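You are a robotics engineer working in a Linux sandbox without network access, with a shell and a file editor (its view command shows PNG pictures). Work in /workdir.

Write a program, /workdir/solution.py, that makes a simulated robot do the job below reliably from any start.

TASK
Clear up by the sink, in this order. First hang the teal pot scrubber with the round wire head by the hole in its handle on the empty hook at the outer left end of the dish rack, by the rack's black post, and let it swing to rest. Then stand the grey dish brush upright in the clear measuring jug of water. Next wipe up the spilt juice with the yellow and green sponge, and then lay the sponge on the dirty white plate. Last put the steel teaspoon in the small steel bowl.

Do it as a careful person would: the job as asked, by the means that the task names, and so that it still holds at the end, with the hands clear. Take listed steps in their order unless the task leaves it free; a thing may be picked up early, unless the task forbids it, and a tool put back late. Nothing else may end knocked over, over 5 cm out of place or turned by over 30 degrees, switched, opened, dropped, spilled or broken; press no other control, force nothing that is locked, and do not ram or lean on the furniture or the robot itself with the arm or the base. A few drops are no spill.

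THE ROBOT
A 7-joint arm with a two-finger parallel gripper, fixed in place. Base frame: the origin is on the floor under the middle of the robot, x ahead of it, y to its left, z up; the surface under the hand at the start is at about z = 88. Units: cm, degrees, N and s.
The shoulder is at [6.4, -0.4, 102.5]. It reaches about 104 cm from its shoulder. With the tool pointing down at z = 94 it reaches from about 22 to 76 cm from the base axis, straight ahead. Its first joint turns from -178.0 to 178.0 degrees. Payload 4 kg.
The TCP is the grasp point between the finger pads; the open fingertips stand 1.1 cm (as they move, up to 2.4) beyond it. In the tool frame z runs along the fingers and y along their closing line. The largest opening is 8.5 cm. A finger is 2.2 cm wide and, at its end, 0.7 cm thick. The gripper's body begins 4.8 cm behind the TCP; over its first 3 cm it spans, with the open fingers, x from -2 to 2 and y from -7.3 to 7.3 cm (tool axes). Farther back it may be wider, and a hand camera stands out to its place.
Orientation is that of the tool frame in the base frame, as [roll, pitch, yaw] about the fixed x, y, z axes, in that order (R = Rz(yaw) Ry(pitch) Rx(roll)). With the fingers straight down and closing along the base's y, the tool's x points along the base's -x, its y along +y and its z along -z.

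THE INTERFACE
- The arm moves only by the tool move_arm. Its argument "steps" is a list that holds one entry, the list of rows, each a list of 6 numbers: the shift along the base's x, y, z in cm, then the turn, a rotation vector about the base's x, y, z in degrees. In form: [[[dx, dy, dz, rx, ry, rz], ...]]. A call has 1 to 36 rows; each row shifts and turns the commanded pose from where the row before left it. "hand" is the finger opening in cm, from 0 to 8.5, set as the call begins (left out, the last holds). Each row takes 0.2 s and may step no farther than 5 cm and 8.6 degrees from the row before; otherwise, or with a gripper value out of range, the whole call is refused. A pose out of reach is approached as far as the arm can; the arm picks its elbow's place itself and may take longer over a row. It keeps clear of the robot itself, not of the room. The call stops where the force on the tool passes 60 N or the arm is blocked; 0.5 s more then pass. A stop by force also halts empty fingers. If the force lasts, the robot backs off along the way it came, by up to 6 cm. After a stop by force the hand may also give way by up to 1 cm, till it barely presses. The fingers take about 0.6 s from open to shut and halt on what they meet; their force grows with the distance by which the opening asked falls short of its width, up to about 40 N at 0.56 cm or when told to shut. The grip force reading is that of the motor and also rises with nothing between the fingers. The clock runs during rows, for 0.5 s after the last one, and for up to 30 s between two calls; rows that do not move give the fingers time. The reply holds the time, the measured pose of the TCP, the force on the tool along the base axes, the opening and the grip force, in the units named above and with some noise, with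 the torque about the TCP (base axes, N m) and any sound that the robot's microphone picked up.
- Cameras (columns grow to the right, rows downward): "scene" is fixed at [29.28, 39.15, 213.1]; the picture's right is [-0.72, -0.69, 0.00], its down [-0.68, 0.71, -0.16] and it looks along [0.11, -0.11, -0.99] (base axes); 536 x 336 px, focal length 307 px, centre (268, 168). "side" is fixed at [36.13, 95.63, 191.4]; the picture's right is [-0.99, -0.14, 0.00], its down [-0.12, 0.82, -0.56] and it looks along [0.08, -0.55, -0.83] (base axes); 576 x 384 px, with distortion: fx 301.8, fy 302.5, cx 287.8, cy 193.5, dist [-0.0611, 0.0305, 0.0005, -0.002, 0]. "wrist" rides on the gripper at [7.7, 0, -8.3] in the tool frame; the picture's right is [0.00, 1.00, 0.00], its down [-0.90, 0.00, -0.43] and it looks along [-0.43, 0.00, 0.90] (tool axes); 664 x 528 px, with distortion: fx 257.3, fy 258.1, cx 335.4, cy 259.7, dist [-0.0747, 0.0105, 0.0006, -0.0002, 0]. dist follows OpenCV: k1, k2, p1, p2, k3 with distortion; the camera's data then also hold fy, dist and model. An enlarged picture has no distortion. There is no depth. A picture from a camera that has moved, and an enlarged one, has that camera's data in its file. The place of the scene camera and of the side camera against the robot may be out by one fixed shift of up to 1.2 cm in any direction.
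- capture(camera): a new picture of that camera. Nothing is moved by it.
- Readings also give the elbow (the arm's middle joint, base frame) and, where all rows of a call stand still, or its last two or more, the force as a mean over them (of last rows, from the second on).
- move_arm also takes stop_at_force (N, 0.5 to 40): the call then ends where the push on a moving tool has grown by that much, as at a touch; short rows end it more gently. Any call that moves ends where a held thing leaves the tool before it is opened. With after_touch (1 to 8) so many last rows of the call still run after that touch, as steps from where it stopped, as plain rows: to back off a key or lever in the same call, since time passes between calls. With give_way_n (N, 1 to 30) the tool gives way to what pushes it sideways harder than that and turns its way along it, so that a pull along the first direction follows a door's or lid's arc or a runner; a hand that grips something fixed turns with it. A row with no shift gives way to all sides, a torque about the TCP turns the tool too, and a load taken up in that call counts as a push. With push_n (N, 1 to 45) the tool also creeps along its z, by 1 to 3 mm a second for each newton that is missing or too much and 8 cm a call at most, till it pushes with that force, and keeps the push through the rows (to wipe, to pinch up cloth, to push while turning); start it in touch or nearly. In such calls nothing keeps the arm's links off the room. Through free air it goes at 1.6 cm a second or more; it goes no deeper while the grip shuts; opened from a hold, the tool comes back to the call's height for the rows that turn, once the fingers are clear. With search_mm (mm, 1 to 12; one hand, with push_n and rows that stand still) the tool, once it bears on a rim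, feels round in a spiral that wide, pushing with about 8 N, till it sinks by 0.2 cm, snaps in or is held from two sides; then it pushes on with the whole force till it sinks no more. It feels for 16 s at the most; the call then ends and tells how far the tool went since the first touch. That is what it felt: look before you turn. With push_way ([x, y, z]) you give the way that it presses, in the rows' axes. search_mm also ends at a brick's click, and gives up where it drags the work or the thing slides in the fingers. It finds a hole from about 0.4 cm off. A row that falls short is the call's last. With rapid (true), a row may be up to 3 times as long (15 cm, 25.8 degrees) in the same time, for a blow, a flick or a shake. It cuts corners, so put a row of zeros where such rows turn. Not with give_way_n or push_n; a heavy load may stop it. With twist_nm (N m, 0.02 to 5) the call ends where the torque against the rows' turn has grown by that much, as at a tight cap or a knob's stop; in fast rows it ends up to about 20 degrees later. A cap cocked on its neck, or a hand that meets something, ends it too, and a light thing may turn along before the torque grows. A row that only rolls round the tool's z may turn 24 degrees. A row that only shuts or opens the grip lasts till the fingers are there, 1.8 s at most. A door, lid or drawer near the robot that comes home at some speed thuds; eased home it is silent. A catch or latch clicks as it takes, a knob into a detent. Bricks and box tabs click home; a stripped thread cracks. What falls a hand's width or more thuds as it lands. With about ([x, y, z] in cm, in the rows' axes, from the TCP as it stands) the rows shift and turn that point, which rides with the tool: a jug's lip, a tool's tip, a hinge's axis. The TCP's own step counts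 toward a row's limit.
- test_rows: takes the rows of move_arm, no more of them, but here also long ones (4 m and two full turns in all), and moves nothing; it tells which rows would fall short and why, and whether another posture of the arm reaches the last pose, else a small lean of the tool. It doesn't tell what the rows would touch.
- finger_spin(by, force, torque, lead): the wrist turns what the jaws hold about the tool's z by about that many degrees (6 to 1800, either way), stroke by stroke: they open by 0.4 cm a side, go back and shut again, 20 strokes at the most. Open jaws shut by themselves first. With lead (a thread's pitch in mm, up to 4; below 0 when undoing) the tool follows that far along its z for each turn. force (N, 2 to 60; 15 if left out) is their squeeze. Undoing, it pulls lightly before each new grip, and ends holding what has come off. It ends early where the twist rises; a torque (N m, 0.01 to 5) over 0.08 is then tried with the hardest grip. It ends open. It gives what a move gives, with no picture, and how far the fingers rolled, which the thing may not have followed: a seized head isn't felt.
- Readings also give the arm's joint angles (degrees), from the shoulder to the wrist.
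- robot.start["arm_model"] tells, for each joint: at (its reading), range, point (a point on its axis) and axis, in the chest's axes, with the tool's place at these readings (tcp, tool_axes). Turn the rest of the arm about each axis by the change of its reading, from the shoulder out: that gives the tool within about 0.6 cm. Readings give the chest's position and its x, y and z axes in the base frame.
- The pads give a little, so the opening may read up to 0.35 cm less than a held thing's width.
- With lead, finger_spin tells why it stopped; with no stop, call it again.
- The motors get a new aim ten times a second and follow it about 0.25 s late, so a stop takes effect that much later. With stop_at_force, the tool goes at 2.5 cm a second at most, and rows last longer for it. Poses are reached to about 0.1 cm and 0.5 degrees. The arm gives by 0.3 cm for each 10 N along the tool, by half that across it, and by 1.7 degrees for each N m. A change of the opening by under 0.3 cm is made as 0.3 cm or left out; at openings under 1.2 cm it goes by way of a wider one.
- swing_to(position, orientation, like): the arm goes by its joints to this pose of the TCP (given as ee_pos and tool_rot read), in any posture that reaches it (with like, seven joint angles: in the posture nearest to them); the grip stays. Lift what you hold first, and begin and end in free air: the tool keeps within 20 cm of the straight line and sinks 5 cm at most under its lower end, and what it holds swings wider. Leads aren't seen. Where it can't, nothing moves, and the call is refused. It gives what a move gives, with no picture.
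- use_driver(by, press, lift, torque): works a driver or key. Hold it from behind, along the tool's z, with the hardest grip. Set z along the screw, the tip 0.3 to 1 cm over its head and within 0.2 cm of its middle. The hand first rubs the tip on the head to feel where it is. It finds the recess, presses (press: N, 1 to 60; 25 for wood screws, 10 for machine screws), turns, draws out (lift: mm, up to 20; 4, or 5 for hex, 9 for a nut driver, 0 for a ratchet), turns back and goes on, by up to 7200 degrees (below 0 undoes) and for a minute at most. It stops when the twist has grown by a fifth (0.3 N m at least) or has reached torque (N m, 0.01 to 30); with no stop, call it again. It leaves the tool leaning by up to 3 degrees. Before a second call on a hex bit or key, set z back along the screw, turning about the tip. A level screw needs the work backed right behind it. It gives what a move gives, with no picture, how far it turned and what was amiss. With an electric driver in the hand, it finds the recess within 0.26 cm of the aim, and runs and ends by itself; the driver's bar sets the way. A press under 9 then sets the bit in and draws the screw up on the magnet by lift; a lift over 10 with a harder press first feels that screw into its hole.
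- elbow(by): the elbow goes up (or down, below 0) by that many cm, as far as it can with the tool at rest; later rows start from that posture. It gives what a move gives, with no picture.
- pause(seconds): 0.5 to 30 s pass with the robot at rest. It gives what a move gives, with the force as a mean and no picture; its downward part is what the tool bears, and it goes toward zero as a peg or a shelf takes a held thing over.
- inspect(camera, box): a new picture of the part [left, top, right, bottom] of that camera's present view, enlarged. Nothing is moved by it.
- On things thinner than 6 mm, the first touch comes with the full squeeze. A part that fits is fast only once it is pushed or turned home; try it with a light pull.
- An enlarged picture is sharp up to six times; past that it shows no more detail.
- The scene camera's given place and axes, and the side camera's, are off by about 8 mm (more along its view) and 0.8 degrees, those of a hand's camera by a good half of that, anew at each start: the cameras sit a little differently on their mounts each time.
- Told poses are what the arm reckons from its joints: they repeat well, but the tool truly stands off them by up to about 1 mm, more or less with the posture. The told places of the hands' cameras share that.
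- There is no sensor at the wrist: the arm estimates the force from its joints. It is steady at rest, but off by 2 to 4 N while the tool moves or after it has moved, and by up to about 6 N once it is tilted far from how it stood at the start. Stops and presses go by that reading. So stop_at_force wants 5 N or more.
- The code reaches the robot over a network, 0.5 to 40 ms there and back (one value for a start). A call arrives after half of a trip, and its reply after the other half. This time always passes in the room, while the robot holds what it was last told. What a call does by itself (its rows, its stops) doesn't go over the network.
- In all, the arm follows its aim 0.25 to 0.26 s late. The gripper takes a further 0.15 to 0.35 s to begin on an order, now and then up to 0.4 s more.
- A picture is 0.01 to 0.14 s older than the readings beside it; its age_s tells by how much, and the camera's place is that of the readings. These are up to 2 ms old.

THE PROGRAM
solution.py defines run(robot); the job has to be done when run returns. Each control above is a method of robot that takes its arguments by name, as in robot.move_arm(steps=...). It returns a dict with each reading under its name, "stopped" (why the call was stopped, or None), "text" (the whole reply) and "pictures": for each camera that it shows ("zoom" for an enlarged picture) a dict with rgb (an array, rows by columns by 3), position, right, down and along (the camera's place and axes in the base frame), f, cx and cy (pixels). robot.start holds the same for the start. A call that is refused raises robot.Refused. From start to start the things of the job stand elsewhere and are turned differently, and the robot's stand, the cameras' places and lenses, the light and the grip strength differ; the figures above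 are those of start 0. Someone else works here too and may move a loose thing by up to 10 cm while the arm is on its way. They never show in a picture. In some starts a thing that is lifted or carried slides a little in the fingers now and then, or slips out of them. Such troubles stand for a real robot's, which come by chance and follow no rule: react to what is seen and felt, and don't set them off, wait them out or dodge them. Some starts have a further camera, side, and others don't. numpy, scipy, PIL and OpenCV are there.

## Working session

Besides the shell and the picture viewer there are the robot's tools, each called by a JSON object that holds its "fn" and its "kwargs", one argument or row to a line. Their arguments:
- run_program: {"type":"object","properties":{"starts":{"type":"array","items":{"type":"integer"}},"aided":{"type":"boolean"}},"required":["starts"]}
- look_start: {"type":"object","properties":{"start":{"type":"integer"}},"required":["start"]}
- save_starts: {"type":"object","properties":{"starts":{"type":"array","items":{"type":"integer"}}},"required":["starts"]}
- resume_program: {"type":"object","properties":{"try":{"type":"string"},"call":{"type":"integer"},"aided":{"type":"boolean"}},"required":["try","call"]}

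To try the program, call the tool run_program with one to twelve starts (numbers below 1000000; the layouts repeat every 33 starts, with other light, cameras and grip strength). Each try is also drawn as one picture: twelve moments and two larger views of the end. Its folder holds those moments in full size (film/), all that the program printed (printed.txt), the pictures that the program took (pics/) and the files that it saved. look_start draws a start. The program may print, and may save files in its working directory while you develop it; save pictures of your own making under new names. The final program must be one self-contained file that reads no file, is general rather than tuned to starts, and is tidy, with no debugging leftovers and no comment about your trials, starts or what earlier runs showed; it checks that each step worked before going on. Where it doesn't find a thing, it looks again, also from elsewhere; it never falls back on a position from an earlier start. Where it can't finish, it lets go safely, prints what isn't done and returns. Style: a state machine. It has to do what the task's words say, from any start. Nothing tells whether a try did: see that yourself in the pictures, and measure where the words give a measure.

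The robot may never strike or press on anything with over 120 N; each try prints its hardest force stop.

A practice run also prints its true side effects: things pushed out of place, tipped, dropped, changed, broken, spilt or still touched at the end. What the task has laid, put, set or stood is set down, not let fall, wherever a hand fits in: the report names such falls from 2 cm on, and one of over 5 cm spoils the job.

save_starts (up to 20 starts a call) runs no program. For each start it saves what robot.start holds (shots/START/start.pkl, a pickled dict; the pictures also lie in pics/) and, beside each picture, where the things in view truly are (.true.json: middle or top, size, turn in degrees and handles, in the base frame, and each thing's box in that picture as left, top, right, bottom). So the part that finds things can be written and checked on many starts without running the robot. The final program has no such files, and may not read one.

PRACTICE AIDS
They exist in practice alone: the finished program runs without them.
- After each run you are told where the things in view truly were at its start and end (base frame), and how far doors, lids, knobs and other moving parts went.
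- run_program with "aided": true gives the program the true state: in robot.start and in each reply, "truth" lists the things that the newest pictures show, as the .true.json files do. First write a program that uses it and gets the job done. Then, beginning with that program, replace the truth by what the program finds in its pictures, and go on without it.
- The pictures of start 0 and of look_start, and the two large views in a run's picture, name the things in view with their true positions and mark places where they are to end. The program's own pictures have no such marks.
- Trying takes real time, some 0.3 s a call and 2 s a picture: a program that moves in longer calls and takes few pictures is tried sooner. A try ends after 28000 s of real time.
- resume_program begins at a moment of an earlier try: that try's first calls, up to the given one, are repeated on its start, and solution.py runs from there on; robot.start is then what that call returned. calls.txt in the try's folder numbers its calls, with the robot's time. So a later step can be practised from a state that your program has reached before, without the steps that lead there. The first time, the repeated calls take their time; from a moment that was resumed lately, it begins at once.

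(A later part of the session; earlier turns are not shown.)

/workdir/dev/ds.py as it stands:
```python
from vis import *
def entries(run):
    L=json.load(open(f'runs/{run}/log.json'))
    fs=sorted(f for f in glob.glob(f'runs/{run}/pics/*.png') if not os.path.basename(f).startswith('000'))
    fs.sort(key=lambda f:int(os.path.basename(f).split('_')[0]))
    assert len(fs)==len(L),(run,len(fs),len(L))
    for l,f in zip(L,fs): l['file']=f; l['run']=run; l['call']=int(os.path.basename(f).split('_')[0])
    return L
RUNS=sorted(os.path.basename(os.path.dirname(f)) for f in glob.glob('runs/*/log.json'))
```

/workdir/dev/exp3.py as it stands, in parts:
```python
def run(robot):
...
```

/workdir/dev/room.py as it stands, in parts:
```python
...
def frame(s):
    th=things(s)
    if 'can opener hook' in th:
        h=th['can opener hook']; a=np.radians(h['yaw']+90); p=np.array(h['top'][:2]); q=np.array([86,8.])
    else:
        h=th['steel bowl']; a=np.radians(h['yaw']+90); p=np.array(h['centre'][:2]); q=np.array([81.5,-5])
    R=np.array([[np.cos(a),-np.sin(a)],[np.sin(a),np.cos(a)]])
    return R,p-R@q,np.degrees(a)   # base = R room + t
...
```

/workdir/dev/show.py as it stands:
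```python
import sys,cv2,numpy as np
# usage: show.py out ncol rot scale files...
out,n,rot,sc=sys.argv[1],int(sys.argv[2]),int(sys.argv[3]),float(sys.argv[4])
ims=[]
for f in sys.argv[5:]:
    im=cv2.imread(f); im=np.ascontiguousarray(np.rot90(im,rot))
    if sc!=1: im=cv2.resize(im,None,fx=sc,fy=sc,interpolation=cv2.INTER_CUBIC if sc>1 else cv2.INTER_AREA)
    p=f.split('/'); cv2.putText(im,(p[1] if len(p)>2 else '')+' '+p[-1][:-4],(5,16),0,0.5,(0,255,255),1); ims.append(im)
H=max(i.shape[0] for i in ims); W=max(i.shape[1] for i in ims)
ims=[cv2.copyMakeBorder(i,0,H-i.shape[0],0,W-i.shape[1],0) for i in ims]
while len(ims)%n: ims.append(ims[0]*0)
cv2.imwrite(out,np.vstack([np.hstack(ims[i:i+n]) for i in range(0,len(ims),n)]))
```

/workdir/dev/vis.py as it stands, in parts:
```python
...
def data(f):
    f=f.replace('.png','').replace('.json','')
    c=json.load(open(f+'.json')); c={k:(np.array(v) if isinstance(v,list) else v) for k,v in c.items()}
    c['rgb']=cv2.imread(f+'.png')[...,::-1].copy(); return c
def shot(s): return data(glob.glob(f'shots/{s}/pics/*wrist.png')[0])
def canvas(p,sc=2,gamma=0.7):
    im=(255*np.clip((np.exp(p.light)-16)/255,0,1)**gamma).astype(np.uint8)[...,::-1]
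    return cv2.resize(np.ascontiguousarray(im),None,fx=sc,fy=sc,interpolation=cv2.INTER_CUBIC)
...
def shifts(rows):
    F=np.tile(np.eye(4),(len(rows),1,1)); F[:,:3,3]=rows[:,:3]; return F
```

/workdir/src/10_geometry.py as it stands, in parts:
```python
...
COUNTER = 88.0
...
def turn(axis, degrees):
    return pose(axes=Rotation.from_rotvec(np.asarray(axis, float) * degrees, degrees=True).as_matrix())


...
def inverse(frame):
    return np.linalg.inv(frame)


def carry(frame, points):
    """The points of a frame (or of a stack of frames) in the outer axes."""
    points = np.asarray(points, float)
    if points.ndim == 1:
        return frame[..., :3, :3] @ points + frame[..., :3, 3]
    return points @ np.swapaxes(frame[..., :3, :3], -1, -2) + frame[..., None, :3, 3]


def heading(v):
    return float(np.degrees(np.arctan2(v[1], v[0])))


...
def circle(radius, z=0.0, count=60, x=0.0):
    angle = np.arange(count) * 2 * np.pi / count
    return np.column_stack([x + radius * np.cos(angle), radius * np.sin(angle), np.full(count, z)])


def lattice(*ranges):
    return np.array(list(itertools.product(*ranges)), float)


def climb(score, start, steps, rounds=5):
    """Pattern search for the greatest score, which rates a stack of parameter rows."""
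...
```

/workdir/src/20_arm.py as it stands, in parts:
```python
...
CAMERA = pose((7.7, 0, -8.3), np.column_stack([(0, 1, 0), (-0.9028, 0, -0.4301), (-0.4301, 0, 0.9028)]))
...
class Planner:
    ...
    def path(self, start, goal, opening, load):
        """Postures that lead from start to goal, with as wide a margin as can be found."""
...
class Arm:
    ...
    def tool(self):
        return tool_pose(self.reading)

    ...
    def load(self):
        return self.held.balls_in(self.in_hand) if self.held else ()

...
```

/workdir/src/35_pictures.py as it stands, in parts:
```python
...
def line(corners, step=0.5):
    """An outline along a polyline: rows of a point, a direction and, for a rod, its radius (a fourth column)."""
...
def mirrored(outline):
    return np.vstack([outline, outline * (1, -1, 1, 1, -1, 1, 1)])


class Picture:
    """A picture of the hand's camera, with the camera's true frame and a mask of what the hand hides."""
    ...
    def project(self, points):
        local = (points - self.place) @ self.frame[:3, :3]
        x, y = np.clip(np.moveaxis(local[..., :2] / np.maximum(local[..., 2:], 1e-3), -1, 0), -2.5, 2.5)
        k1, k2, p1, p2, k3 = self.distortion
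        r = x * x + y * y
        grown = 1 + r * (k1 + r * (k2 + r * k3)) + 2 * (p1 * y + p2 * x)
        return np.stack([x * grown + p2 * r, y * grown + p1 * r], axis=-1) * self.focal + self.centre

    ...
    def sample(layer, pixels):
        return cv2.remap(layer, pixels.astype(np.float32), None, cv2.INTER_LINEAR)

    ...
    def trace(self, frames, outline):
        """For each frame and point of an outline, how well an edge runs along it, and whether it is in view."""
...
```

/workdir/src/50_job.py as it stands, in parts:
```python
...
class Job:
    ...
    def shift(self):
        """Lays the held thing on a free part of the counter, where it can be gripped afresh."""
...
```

{"fn": "resume_program", "kwargs": {
  "try": "018_start20",
  "call": 63
}}

```text
start 20: the program ran to its end; ended at 110 s after 16 calls; force stops 0; side effects: scrubber is still touched; sponge was laid on the spill, not wiped over it; picture: runs/022_start20/film.png
truly, at the start (base frame, cm): pot scrubber middle [22.9, -31.5, 89.4], turned -90.0 degrees; can opener hook top [13.0, -81.0, 116.7], turned 180.0 degrees; dish brush middle [52.2, -57.5, 90.0], turned -89.0 degrees; jug top [7.8, -51.3, 88.4], turned -111.0 degrees; sponge middle [44.5, -50.0, 89.6]; lunch plate middle [72.8, -45.1, 89.0], turned -178.0 degrees; teaspoon middle [36.4, -22.1, 88.7], turned -175.0 degrees; steel bowl middle [0.0, -76.6, 90.7], turned 180.0 degrees; measuring jug middle [7.2, -52.7, 95.2], turned -111.0 degrees; rice bowl middle [3.1, -74.6, 128.1], turned -156.0 degrees; patterned bowl middle [-0.9, -74.6, 127.3], turned 4.0 degrees; marbled dish middle [-6.9, -75.3, 128.6], turned 6.0 degrees; salt spoon middle [25.7, -67.1, 97.6], turned 155.0 degrees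; salt jar lid middle [25.7, -67.1, 98.3], turned 180.0 degrees; plastic beaker middle [34.6, -59.5, 97.7], turned 180.0 degrees
truly, at the end (base frame, cm): pot scrubber middle [13.4, -78.7, 105.6], turned -8.0 degrees; can opener hook top [13.0, -81.0, 116.7], turned 180.0 degrees; dish brush middle [52.2, -57.5, 90.0], turned -89.0 degrees; sponge middle [44.5, -50.0, 89.6]; lunch plate middle [72.8, -45.1, 89.0], turned -178.0 degrees; teaspoon middle [36.4, -22.1, 88.7], turned -175.0 degrees; steel bowl middle [0.0, -76.6, 90.7], turned 180.0 degrees; potato masher middle [4.4, -82.2, 111.8], turned 180.0 degrees; salt spoon middle [25.7, -67.1, 97.6], turned 155.0 degrees; salt jar lid middle [25.7, -67.1, 98.3], turned 180.0 degrees; plastic chopping board middle [29.5, -89.5, 103.6], turned 180.0 degrees; small chopping board middle [29.7, -88.0, 99.6], turned 180.0 degrees; slotted wire stand middle [31.5, -79.0, 98.1], turned 180.0 degrees; bamboo chopping board middle [30.2, -91.1, 106.1], turned 180.0 degrees; salt jar middle [25.7, -67.1, 93.2], turned 180.0 degrees; steel pastry board middle [30.0, -92.2, 106.5], turned 180.0 degrees
truly, parts that move: cutlery drawer slides from 0 (shut) to 420 (open) mm: 0 at the start, 0 to 0 on the way, 0 at the end; utensil drawer slides from 0 (shut) to 420 (open) mm: 0 at the start, 0 to 0 on the way, 0 at the end
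start hole [-3.    0.06  1.07] F [ 2.7  1.1 -3.8] None [ -75.   27.    0.   99.  123.   26. -134.]
near hole [-1.44  0.01  0.5 ] F [ 0.3 -0.8 -3.1] None [ -75.   30.    1.   97.  122.   26. -133.]
1 hole [-0.3   0.02  0.12] F [ 1.9  0.9 -3.2] None [ -75.   31.    1.   95.  122.   25. -133.]
2 hole [ 0.43 -0.05 -0.44] F [ 1.1  0.6 -4.5] None [ -75.   32.    1.   94.  123.   25. -134.]
3 hole [ 0.83 -0.05 -0.63] F [ 2.8 -1.1 -3.2] None [ -78.   35.   -4.   95.  134.   31. -143.]
4 hole [ 1.49  0.09 -0.86] F [-0.   0.1 -3.9] None [ -80.   40.   -7.   95.  145.   44. -152.]
0 hole [ 1.22  0.01 -1.2 ] F [ 3.1  0.5 -4.3] None [ -81.   41.   -7.   96.  147.   46. -154.]
-0.3 hole [ 1.25 -0.04 -1.35] F [ 3.3 -0.3  0.2] None [ -80.   41.   -7.   96.  146.   46. -153.]
-0.6 hole [ 1.27 -0.04 -1.33] F [ 0.1  0.2 -1.1] stopped in row 4: the force on the tool changed by as much as was asked; the commanded pose now lies on the row's line, as far along as the tool got [ -81.   41.   -7.   96.  146.   45. -153.]
```

```bash
cd /workdir && python dev/show.py view/a.png 4 0 0.5 $(ls runs/022_start20/pics/*zoom.png | tail -7)
```

```text
(no output)
```

View /workdir/view/a.png

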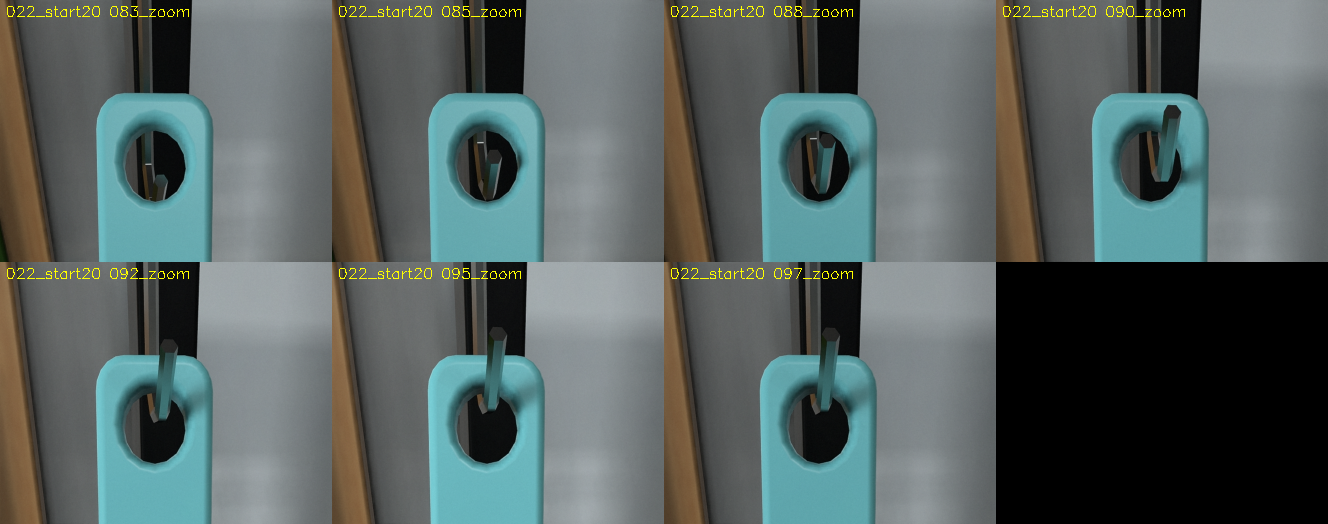

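```bash
cd /workdir/dev && cat > fing3.py <<'E'
from ds import *
def model(q):
    yi,yo,tip,base,xa,xb,ys,top,rb=q
    return mirrored(np.vstack([line([(xa,yo-.1,top),(xa,yi+.05,top)],0.15),line([(xa-.4,yi,tip),(xb+.3,yi,tip)],0.25),line([(xb,yi,tip-.3),(xb,yi,base)],0.3),
        line([(xa,yo,tip-.4),(xa,yo,base)],0.4),line([(xa,ys,tip-.4),(xa,ys,base)],0.4),line([(xa,ys,base),(xa,yo,base)],0.15)]))
q=np.array([4.28,4.98,1.08,-2.63,1.06,-1.08,4.45,0.85,0])
ps=[Picture(shot(s),CAMERA) for s in range(33)]
def fit(pp,M,start=None):
    sc=lambda rows: np.mean([p.trace(p.tool@CAMERA@shifts(rows)@inverse(CAMERA),M)[0].mean(1) for p in pp],0)
    if start is None:
        L=lattice(np.arange(-1.2,1.21,.1),np.arange(-1.2,1.21,.1),np.arange(-1.8,1.81,.15)); start=L[np.argmax(sc(L))]
    return climb(sc,start,(0.05,0.05,0.1))
T=[fit([p],model(q)) for p in ps]
for it in range(3):
    def tot(qs): return np.array([np.mean([p.trace((p.tool@CAMERA@shift(*t[0])@inverse(CAMERA))[None],model(x))[0].mean() for p,t in zip(ps,T)]) for x in qs])
    for k in (7,0,1,2,3,4,5,6):
        qs=q+np.outer(np.arange(-.1,.11,.01),np.eye(9)[k]); q=qs[np.argmax(tot(qs))]
    T=[fit([p],model(q),t[0]) for p,t in zip(ps,T)]
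    print(q.round(2),np.mean([t[1] for t in T]).round(3),np.mean([t[0] for t in T],0).round(2),np.std([t[0] for t in T],0).round(2),flush=True)
for r in RUNS:
    if r<'017' or r>'019': continue
    E=[l for l in entries(r) if l['opening']>8.3 and l['kind']=='wrist']; s=int(r.split('start')[1])
    fits=np.array([fit([Picture(data(l['file']),CAMERA)],model(q),T[s][0]+.1)[0] for l in E[:7]])
    print(r,T[s][0].round(2),fits.mean(0).round(2),fits.std(0).round(2))
E
timeout 550 python fing3.py
```

```text
[ 4.28  4.98  1.09 -2.63  1.06 -1.08  4.45  0.84  0.  ] 0.796 [ 0.06 -0.04 -0.08] [0.29 0.27 0.54]
[ 4.28  4.98  1.09 -2.63  1.06 -1.08  4.45  0.84  0.  ] 0.796 [ 0.06 -0.04 -0.08] [0.29 0.27 0.54]
[ 4.28  4.98  1.09 -2.63  1.06 -1.08  4.45  0.84  0.  ] 0.796 [ 0.06 -0.04 -0.08] [0.29 0.27 0.54]
017_start0 [ 0.36 -0.44  0.74] [ 0.35 -0.43  0.75] [0.   0.01 0.03]
017_start4 [-0.07  0.23 -1.  ] [-0.07  0.19 -0.92] [0.   0.   0.02]
017_start6 [ 0.26 -0.47  0.26] [ 0.26 -0.47  0.27] [0.   0.01 0.03]
018_start11 [ 0.59 -0.05 -0.44] [ 0.59 -0.05 -0.45] [0.   0.   0.02]
018_start15 [ 0.38  0.26 -0.07] [ 0.38  0.26 -0.07] [0.   0.01 0.01]
018_start18 [ 0.36  0.19 -0.59] [ 0.35  0.19 -0.57] [0.   0.   0.02]
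018_start19 [-0.1  -0.04  0.36] [-0.1  -0.04  0.36] [0.   0.01 0.03]
018_start2 [-0.23  0.14  1.02] [-0.22  0.15  1.04] [0.   0.   0.02]
018_start20 [-0.32 -0.16  0.02] [-0.31 -0.16  0.04] [0.   0.   0.02]
018_start24 [-0.23 -0.65  0.84] [-0.23 -0.64  0.85] [0.   0.   0.02]
018_start26 [0.03 0.08 1.2 ] [0.03 0.08 1.23] [0.   0.01 0.03]
018_start29 [ 0.26 -0.25 -0.61] [ 0.26 -0.25 -0.61] [0.   0.   0.03]
018_start31 [-0.04  0.03 -0.21] [-0.04  0.04 -0.21] [0.   0.   0.02]
018_start7 [-0.29 -0.01  0.28] [-0.28 -0.    0.28] [0.   0.01 0.01]
018_start9 [ 0.01 -0.08 -1.14] [ 0.01 -0.08 -1.15] [0.   0.   0.02]
```

```bash
cd /workdir && cat >> dev/ds.py <<'E'
PADS_=mirrored(np.vstack([line([(1.06,4.88,.84),(1.06,4.33,.84)],0.15),line([(.66,4.28,1.09),(-.78,4.28,1.09)],0.25),line([(-1.08,4.28,.8),(-1.08,4.28,-2.63)],0.3),
        line([(1.06,4.98,.7),(1.06,4.98,-2.63),(1.06,4.45,-2.63),(1.06,4.45,.7)],0.25)]))
_M={}
def mounting(run):
    if os.path.exists('dev/mount.pkl') and not _M: _M.update(pickle.load(open('dev/mount.pkl','rb')))
    s=int(run.split('start')[1]) if isinstance(run,str) else run
    if s not in _M:
        p=Picture(data(f'runs/{run}/pics/000_wrist') if isinstance(run,str) else shot(s),CAMERA)
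        sc=lambda rows: p.trace(p.frame@shifts(rows)@inverse(CAMERA),PADS_)[0].mean(1)
        L=lattice(np.arange(-1.2,1.21,.1),np.arange(-1.2,1.21,.1),np.arange(-1.8,1.81,.15))
        _M[s]=CAMERA@shift(*-climb(sc,L[np.argmax(sc(L))],(.05,.05,.1))[0]); pickle.dump(_M,open('dev/mount.pkl','wb'))
    return _M[s]
NAMES={'pot scrubber':'pot scrubber','dish brush':'dish brush','sponge':'sponge','teaspoon':'teaspoon','measuring jug':'measuring jug','plate':'lunch plate','steel bowl':'steel bowl'}
def true_frame(T,name):
    fr=lambda t,d=0,yaw=0: shift(*t['centre'][:2],COUNTER)@turn(Z,t['yaw']+yaw)@shift(d)
    if name=='rack':
        if 'can opener hook' in T:
            h=T['can opener hook']; return shift(*h['top'][:2],COUNTER)@turn(Z,h['yaw']+90)@shift(-16,-0.8)
        return fr(T['steel bowl'],0,90)@shift(-11.5,12.2) if 'steel bowl' in T else None
    t=T.get(NAMES[name])
    if t is None: return None
    if name=='sponge':
        cs=np.array(t['corners'])[:,:2]; L=max([cs[1]-cs[0],cs[2]-cs[1]],key=np.linalg.norm); return shift(*t['centre'][:2],COUNTER)@turn(Z,heading(L))
    if name=='pot scrubber': return fr(t,-10.65,90)
    return fr(t,-1.4 if name=='measuring jug' else 0)
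def rectify(p,F,xs,ys,z,res,gamma=0.8,step=1,vertical=False):
    x=np.arange(*xs,res); y=np.arange(ys[1],ys[0],-res); XX,YY=np.meshgrid(x,y)
    zz=np.interp(XX,*z) if isinstance(z,tuple) else XX*0+z
    P=np.dstack([XX,zz,YY]) if vertical else np.dstack([XX,YY,zz])
    im=p.sample(canvas(p,1,gamma),p.project(carry(F,P)))
    for a in range(int(xs[0]),int(xs[1])+1):
        u=int((a-xs[0])/res)
        if a%step==0:
            cv2.putText(im,str(a),(u-5,10),0,.35,(0,0,255))
            for b in range(int(ys[0]),int(ys[1])+1):
                if b%step==0: v=int((ys[1]-b)/res); cv2.circle(im,(u,v),1,(0,0,255),-1); cv2.putText(im,str(b),(0,v+3),0,.35,(0,0,255))
    return im
E
cd dev && python - <<'E'
from ds import *
def pick(run,f): return [l for l in entries(run) if f(l)]
def P(l): return Picture(data(l['file']),mounting(l['run']))
r='018_start7'
l=pick(r,lambda l:l['stack'][:2]==['find','pick'] and l['step'].startswith('hang'))[0]
a=rectify(P(l),true_frame(l['known'],'pot scrubber'),(-2,24),(-4,4),0.5,0.027)
l=pick(r,lambda l:l['stack'][:2]==['find','pick'] and l['step'].startswith('stand'))[0]
b=rectify(P(l),true_frame(l['known'],'dish brush'),(-13,13),(-4,4),([-11.7,-7,5,10],[.6,1.3,3,3]),0.027)
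l=pick(r,lambda l:l['stack'][0]=='overlook')[2]
l=pick(r,lambda l:l['stack'][:2]==['find','pick'] and l['step'].startswith('wipe'))[0]
c=rectify(P(l),true_frame(l['known'],'sponge'),(-6,6),(-4,4),3.2,0.027)
ims=[]
for r in ('018_start7','018_start31','018_start2'):
    l=pick(r,lambda l:l['stack'][:3]==['look_at','find','approach'] and l['step'].startswith('stand'))[0]; print(carry(inverse(true_frame(l['known'],'measuring jug')),P(l).place).round())
    ims.append(rectify(P(l),true_frame(l['known'],'measuring jug'),(-9,12),(-8,8),14.5,0.04))
l=pick(r,lambda l:l['stack'][:3]==['look_at','find','approach'] and l['step'].startswith('put'))[0]
ims.append(rectify(P(l),true_frame(l['known'],'steel bowl'),(-8,8),(-8,8),5.3,0.045))
l=pick(r,lambda l:l['stack'][:3]==['look_at','find','approach'] and l['step'].startswith('lay'))[0]
d=rectify(P(l),true_frame(l['known'],'plate'),(-11,11),(-11,11),2,0.06)
l=pick('018_start7',lambda l:l['stack'][0]=='overlook')[2]
e=rectify(P(l),true_frame(l['known'],'rack'),(-4,30),(-8,8),2.5,0.045,step=2)
l=pick('018_start7',lambda l:l['stack'][0]=='overlook')[0]
f=rectify(P(l),true_frame(l['known'],'rack'),(-4,30),(-2,20),0,0.06,step=2,vertical=True)
W=1930
def row(ims):
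    H=max(i.shape[0] for i in ims); r=np.hstack([cv2.copyMakeBorder(i,0,H-i.shape[0],0,0,0) for i in ims]); return cv2.copyMakeBorder(r,0,0,0,max(0,W-r.shape[1]),0)[:,:W]
cv2.imwrite('view/a.png',np.vstack([row([a,b]),row(ims),row([c[:,:-100][:,40:],d,e,f[:,:480]])]))
E
```

```text
[ 0. -0. 41.]
[-0. -0. 41.]
[ 1. -0. 42.]
```

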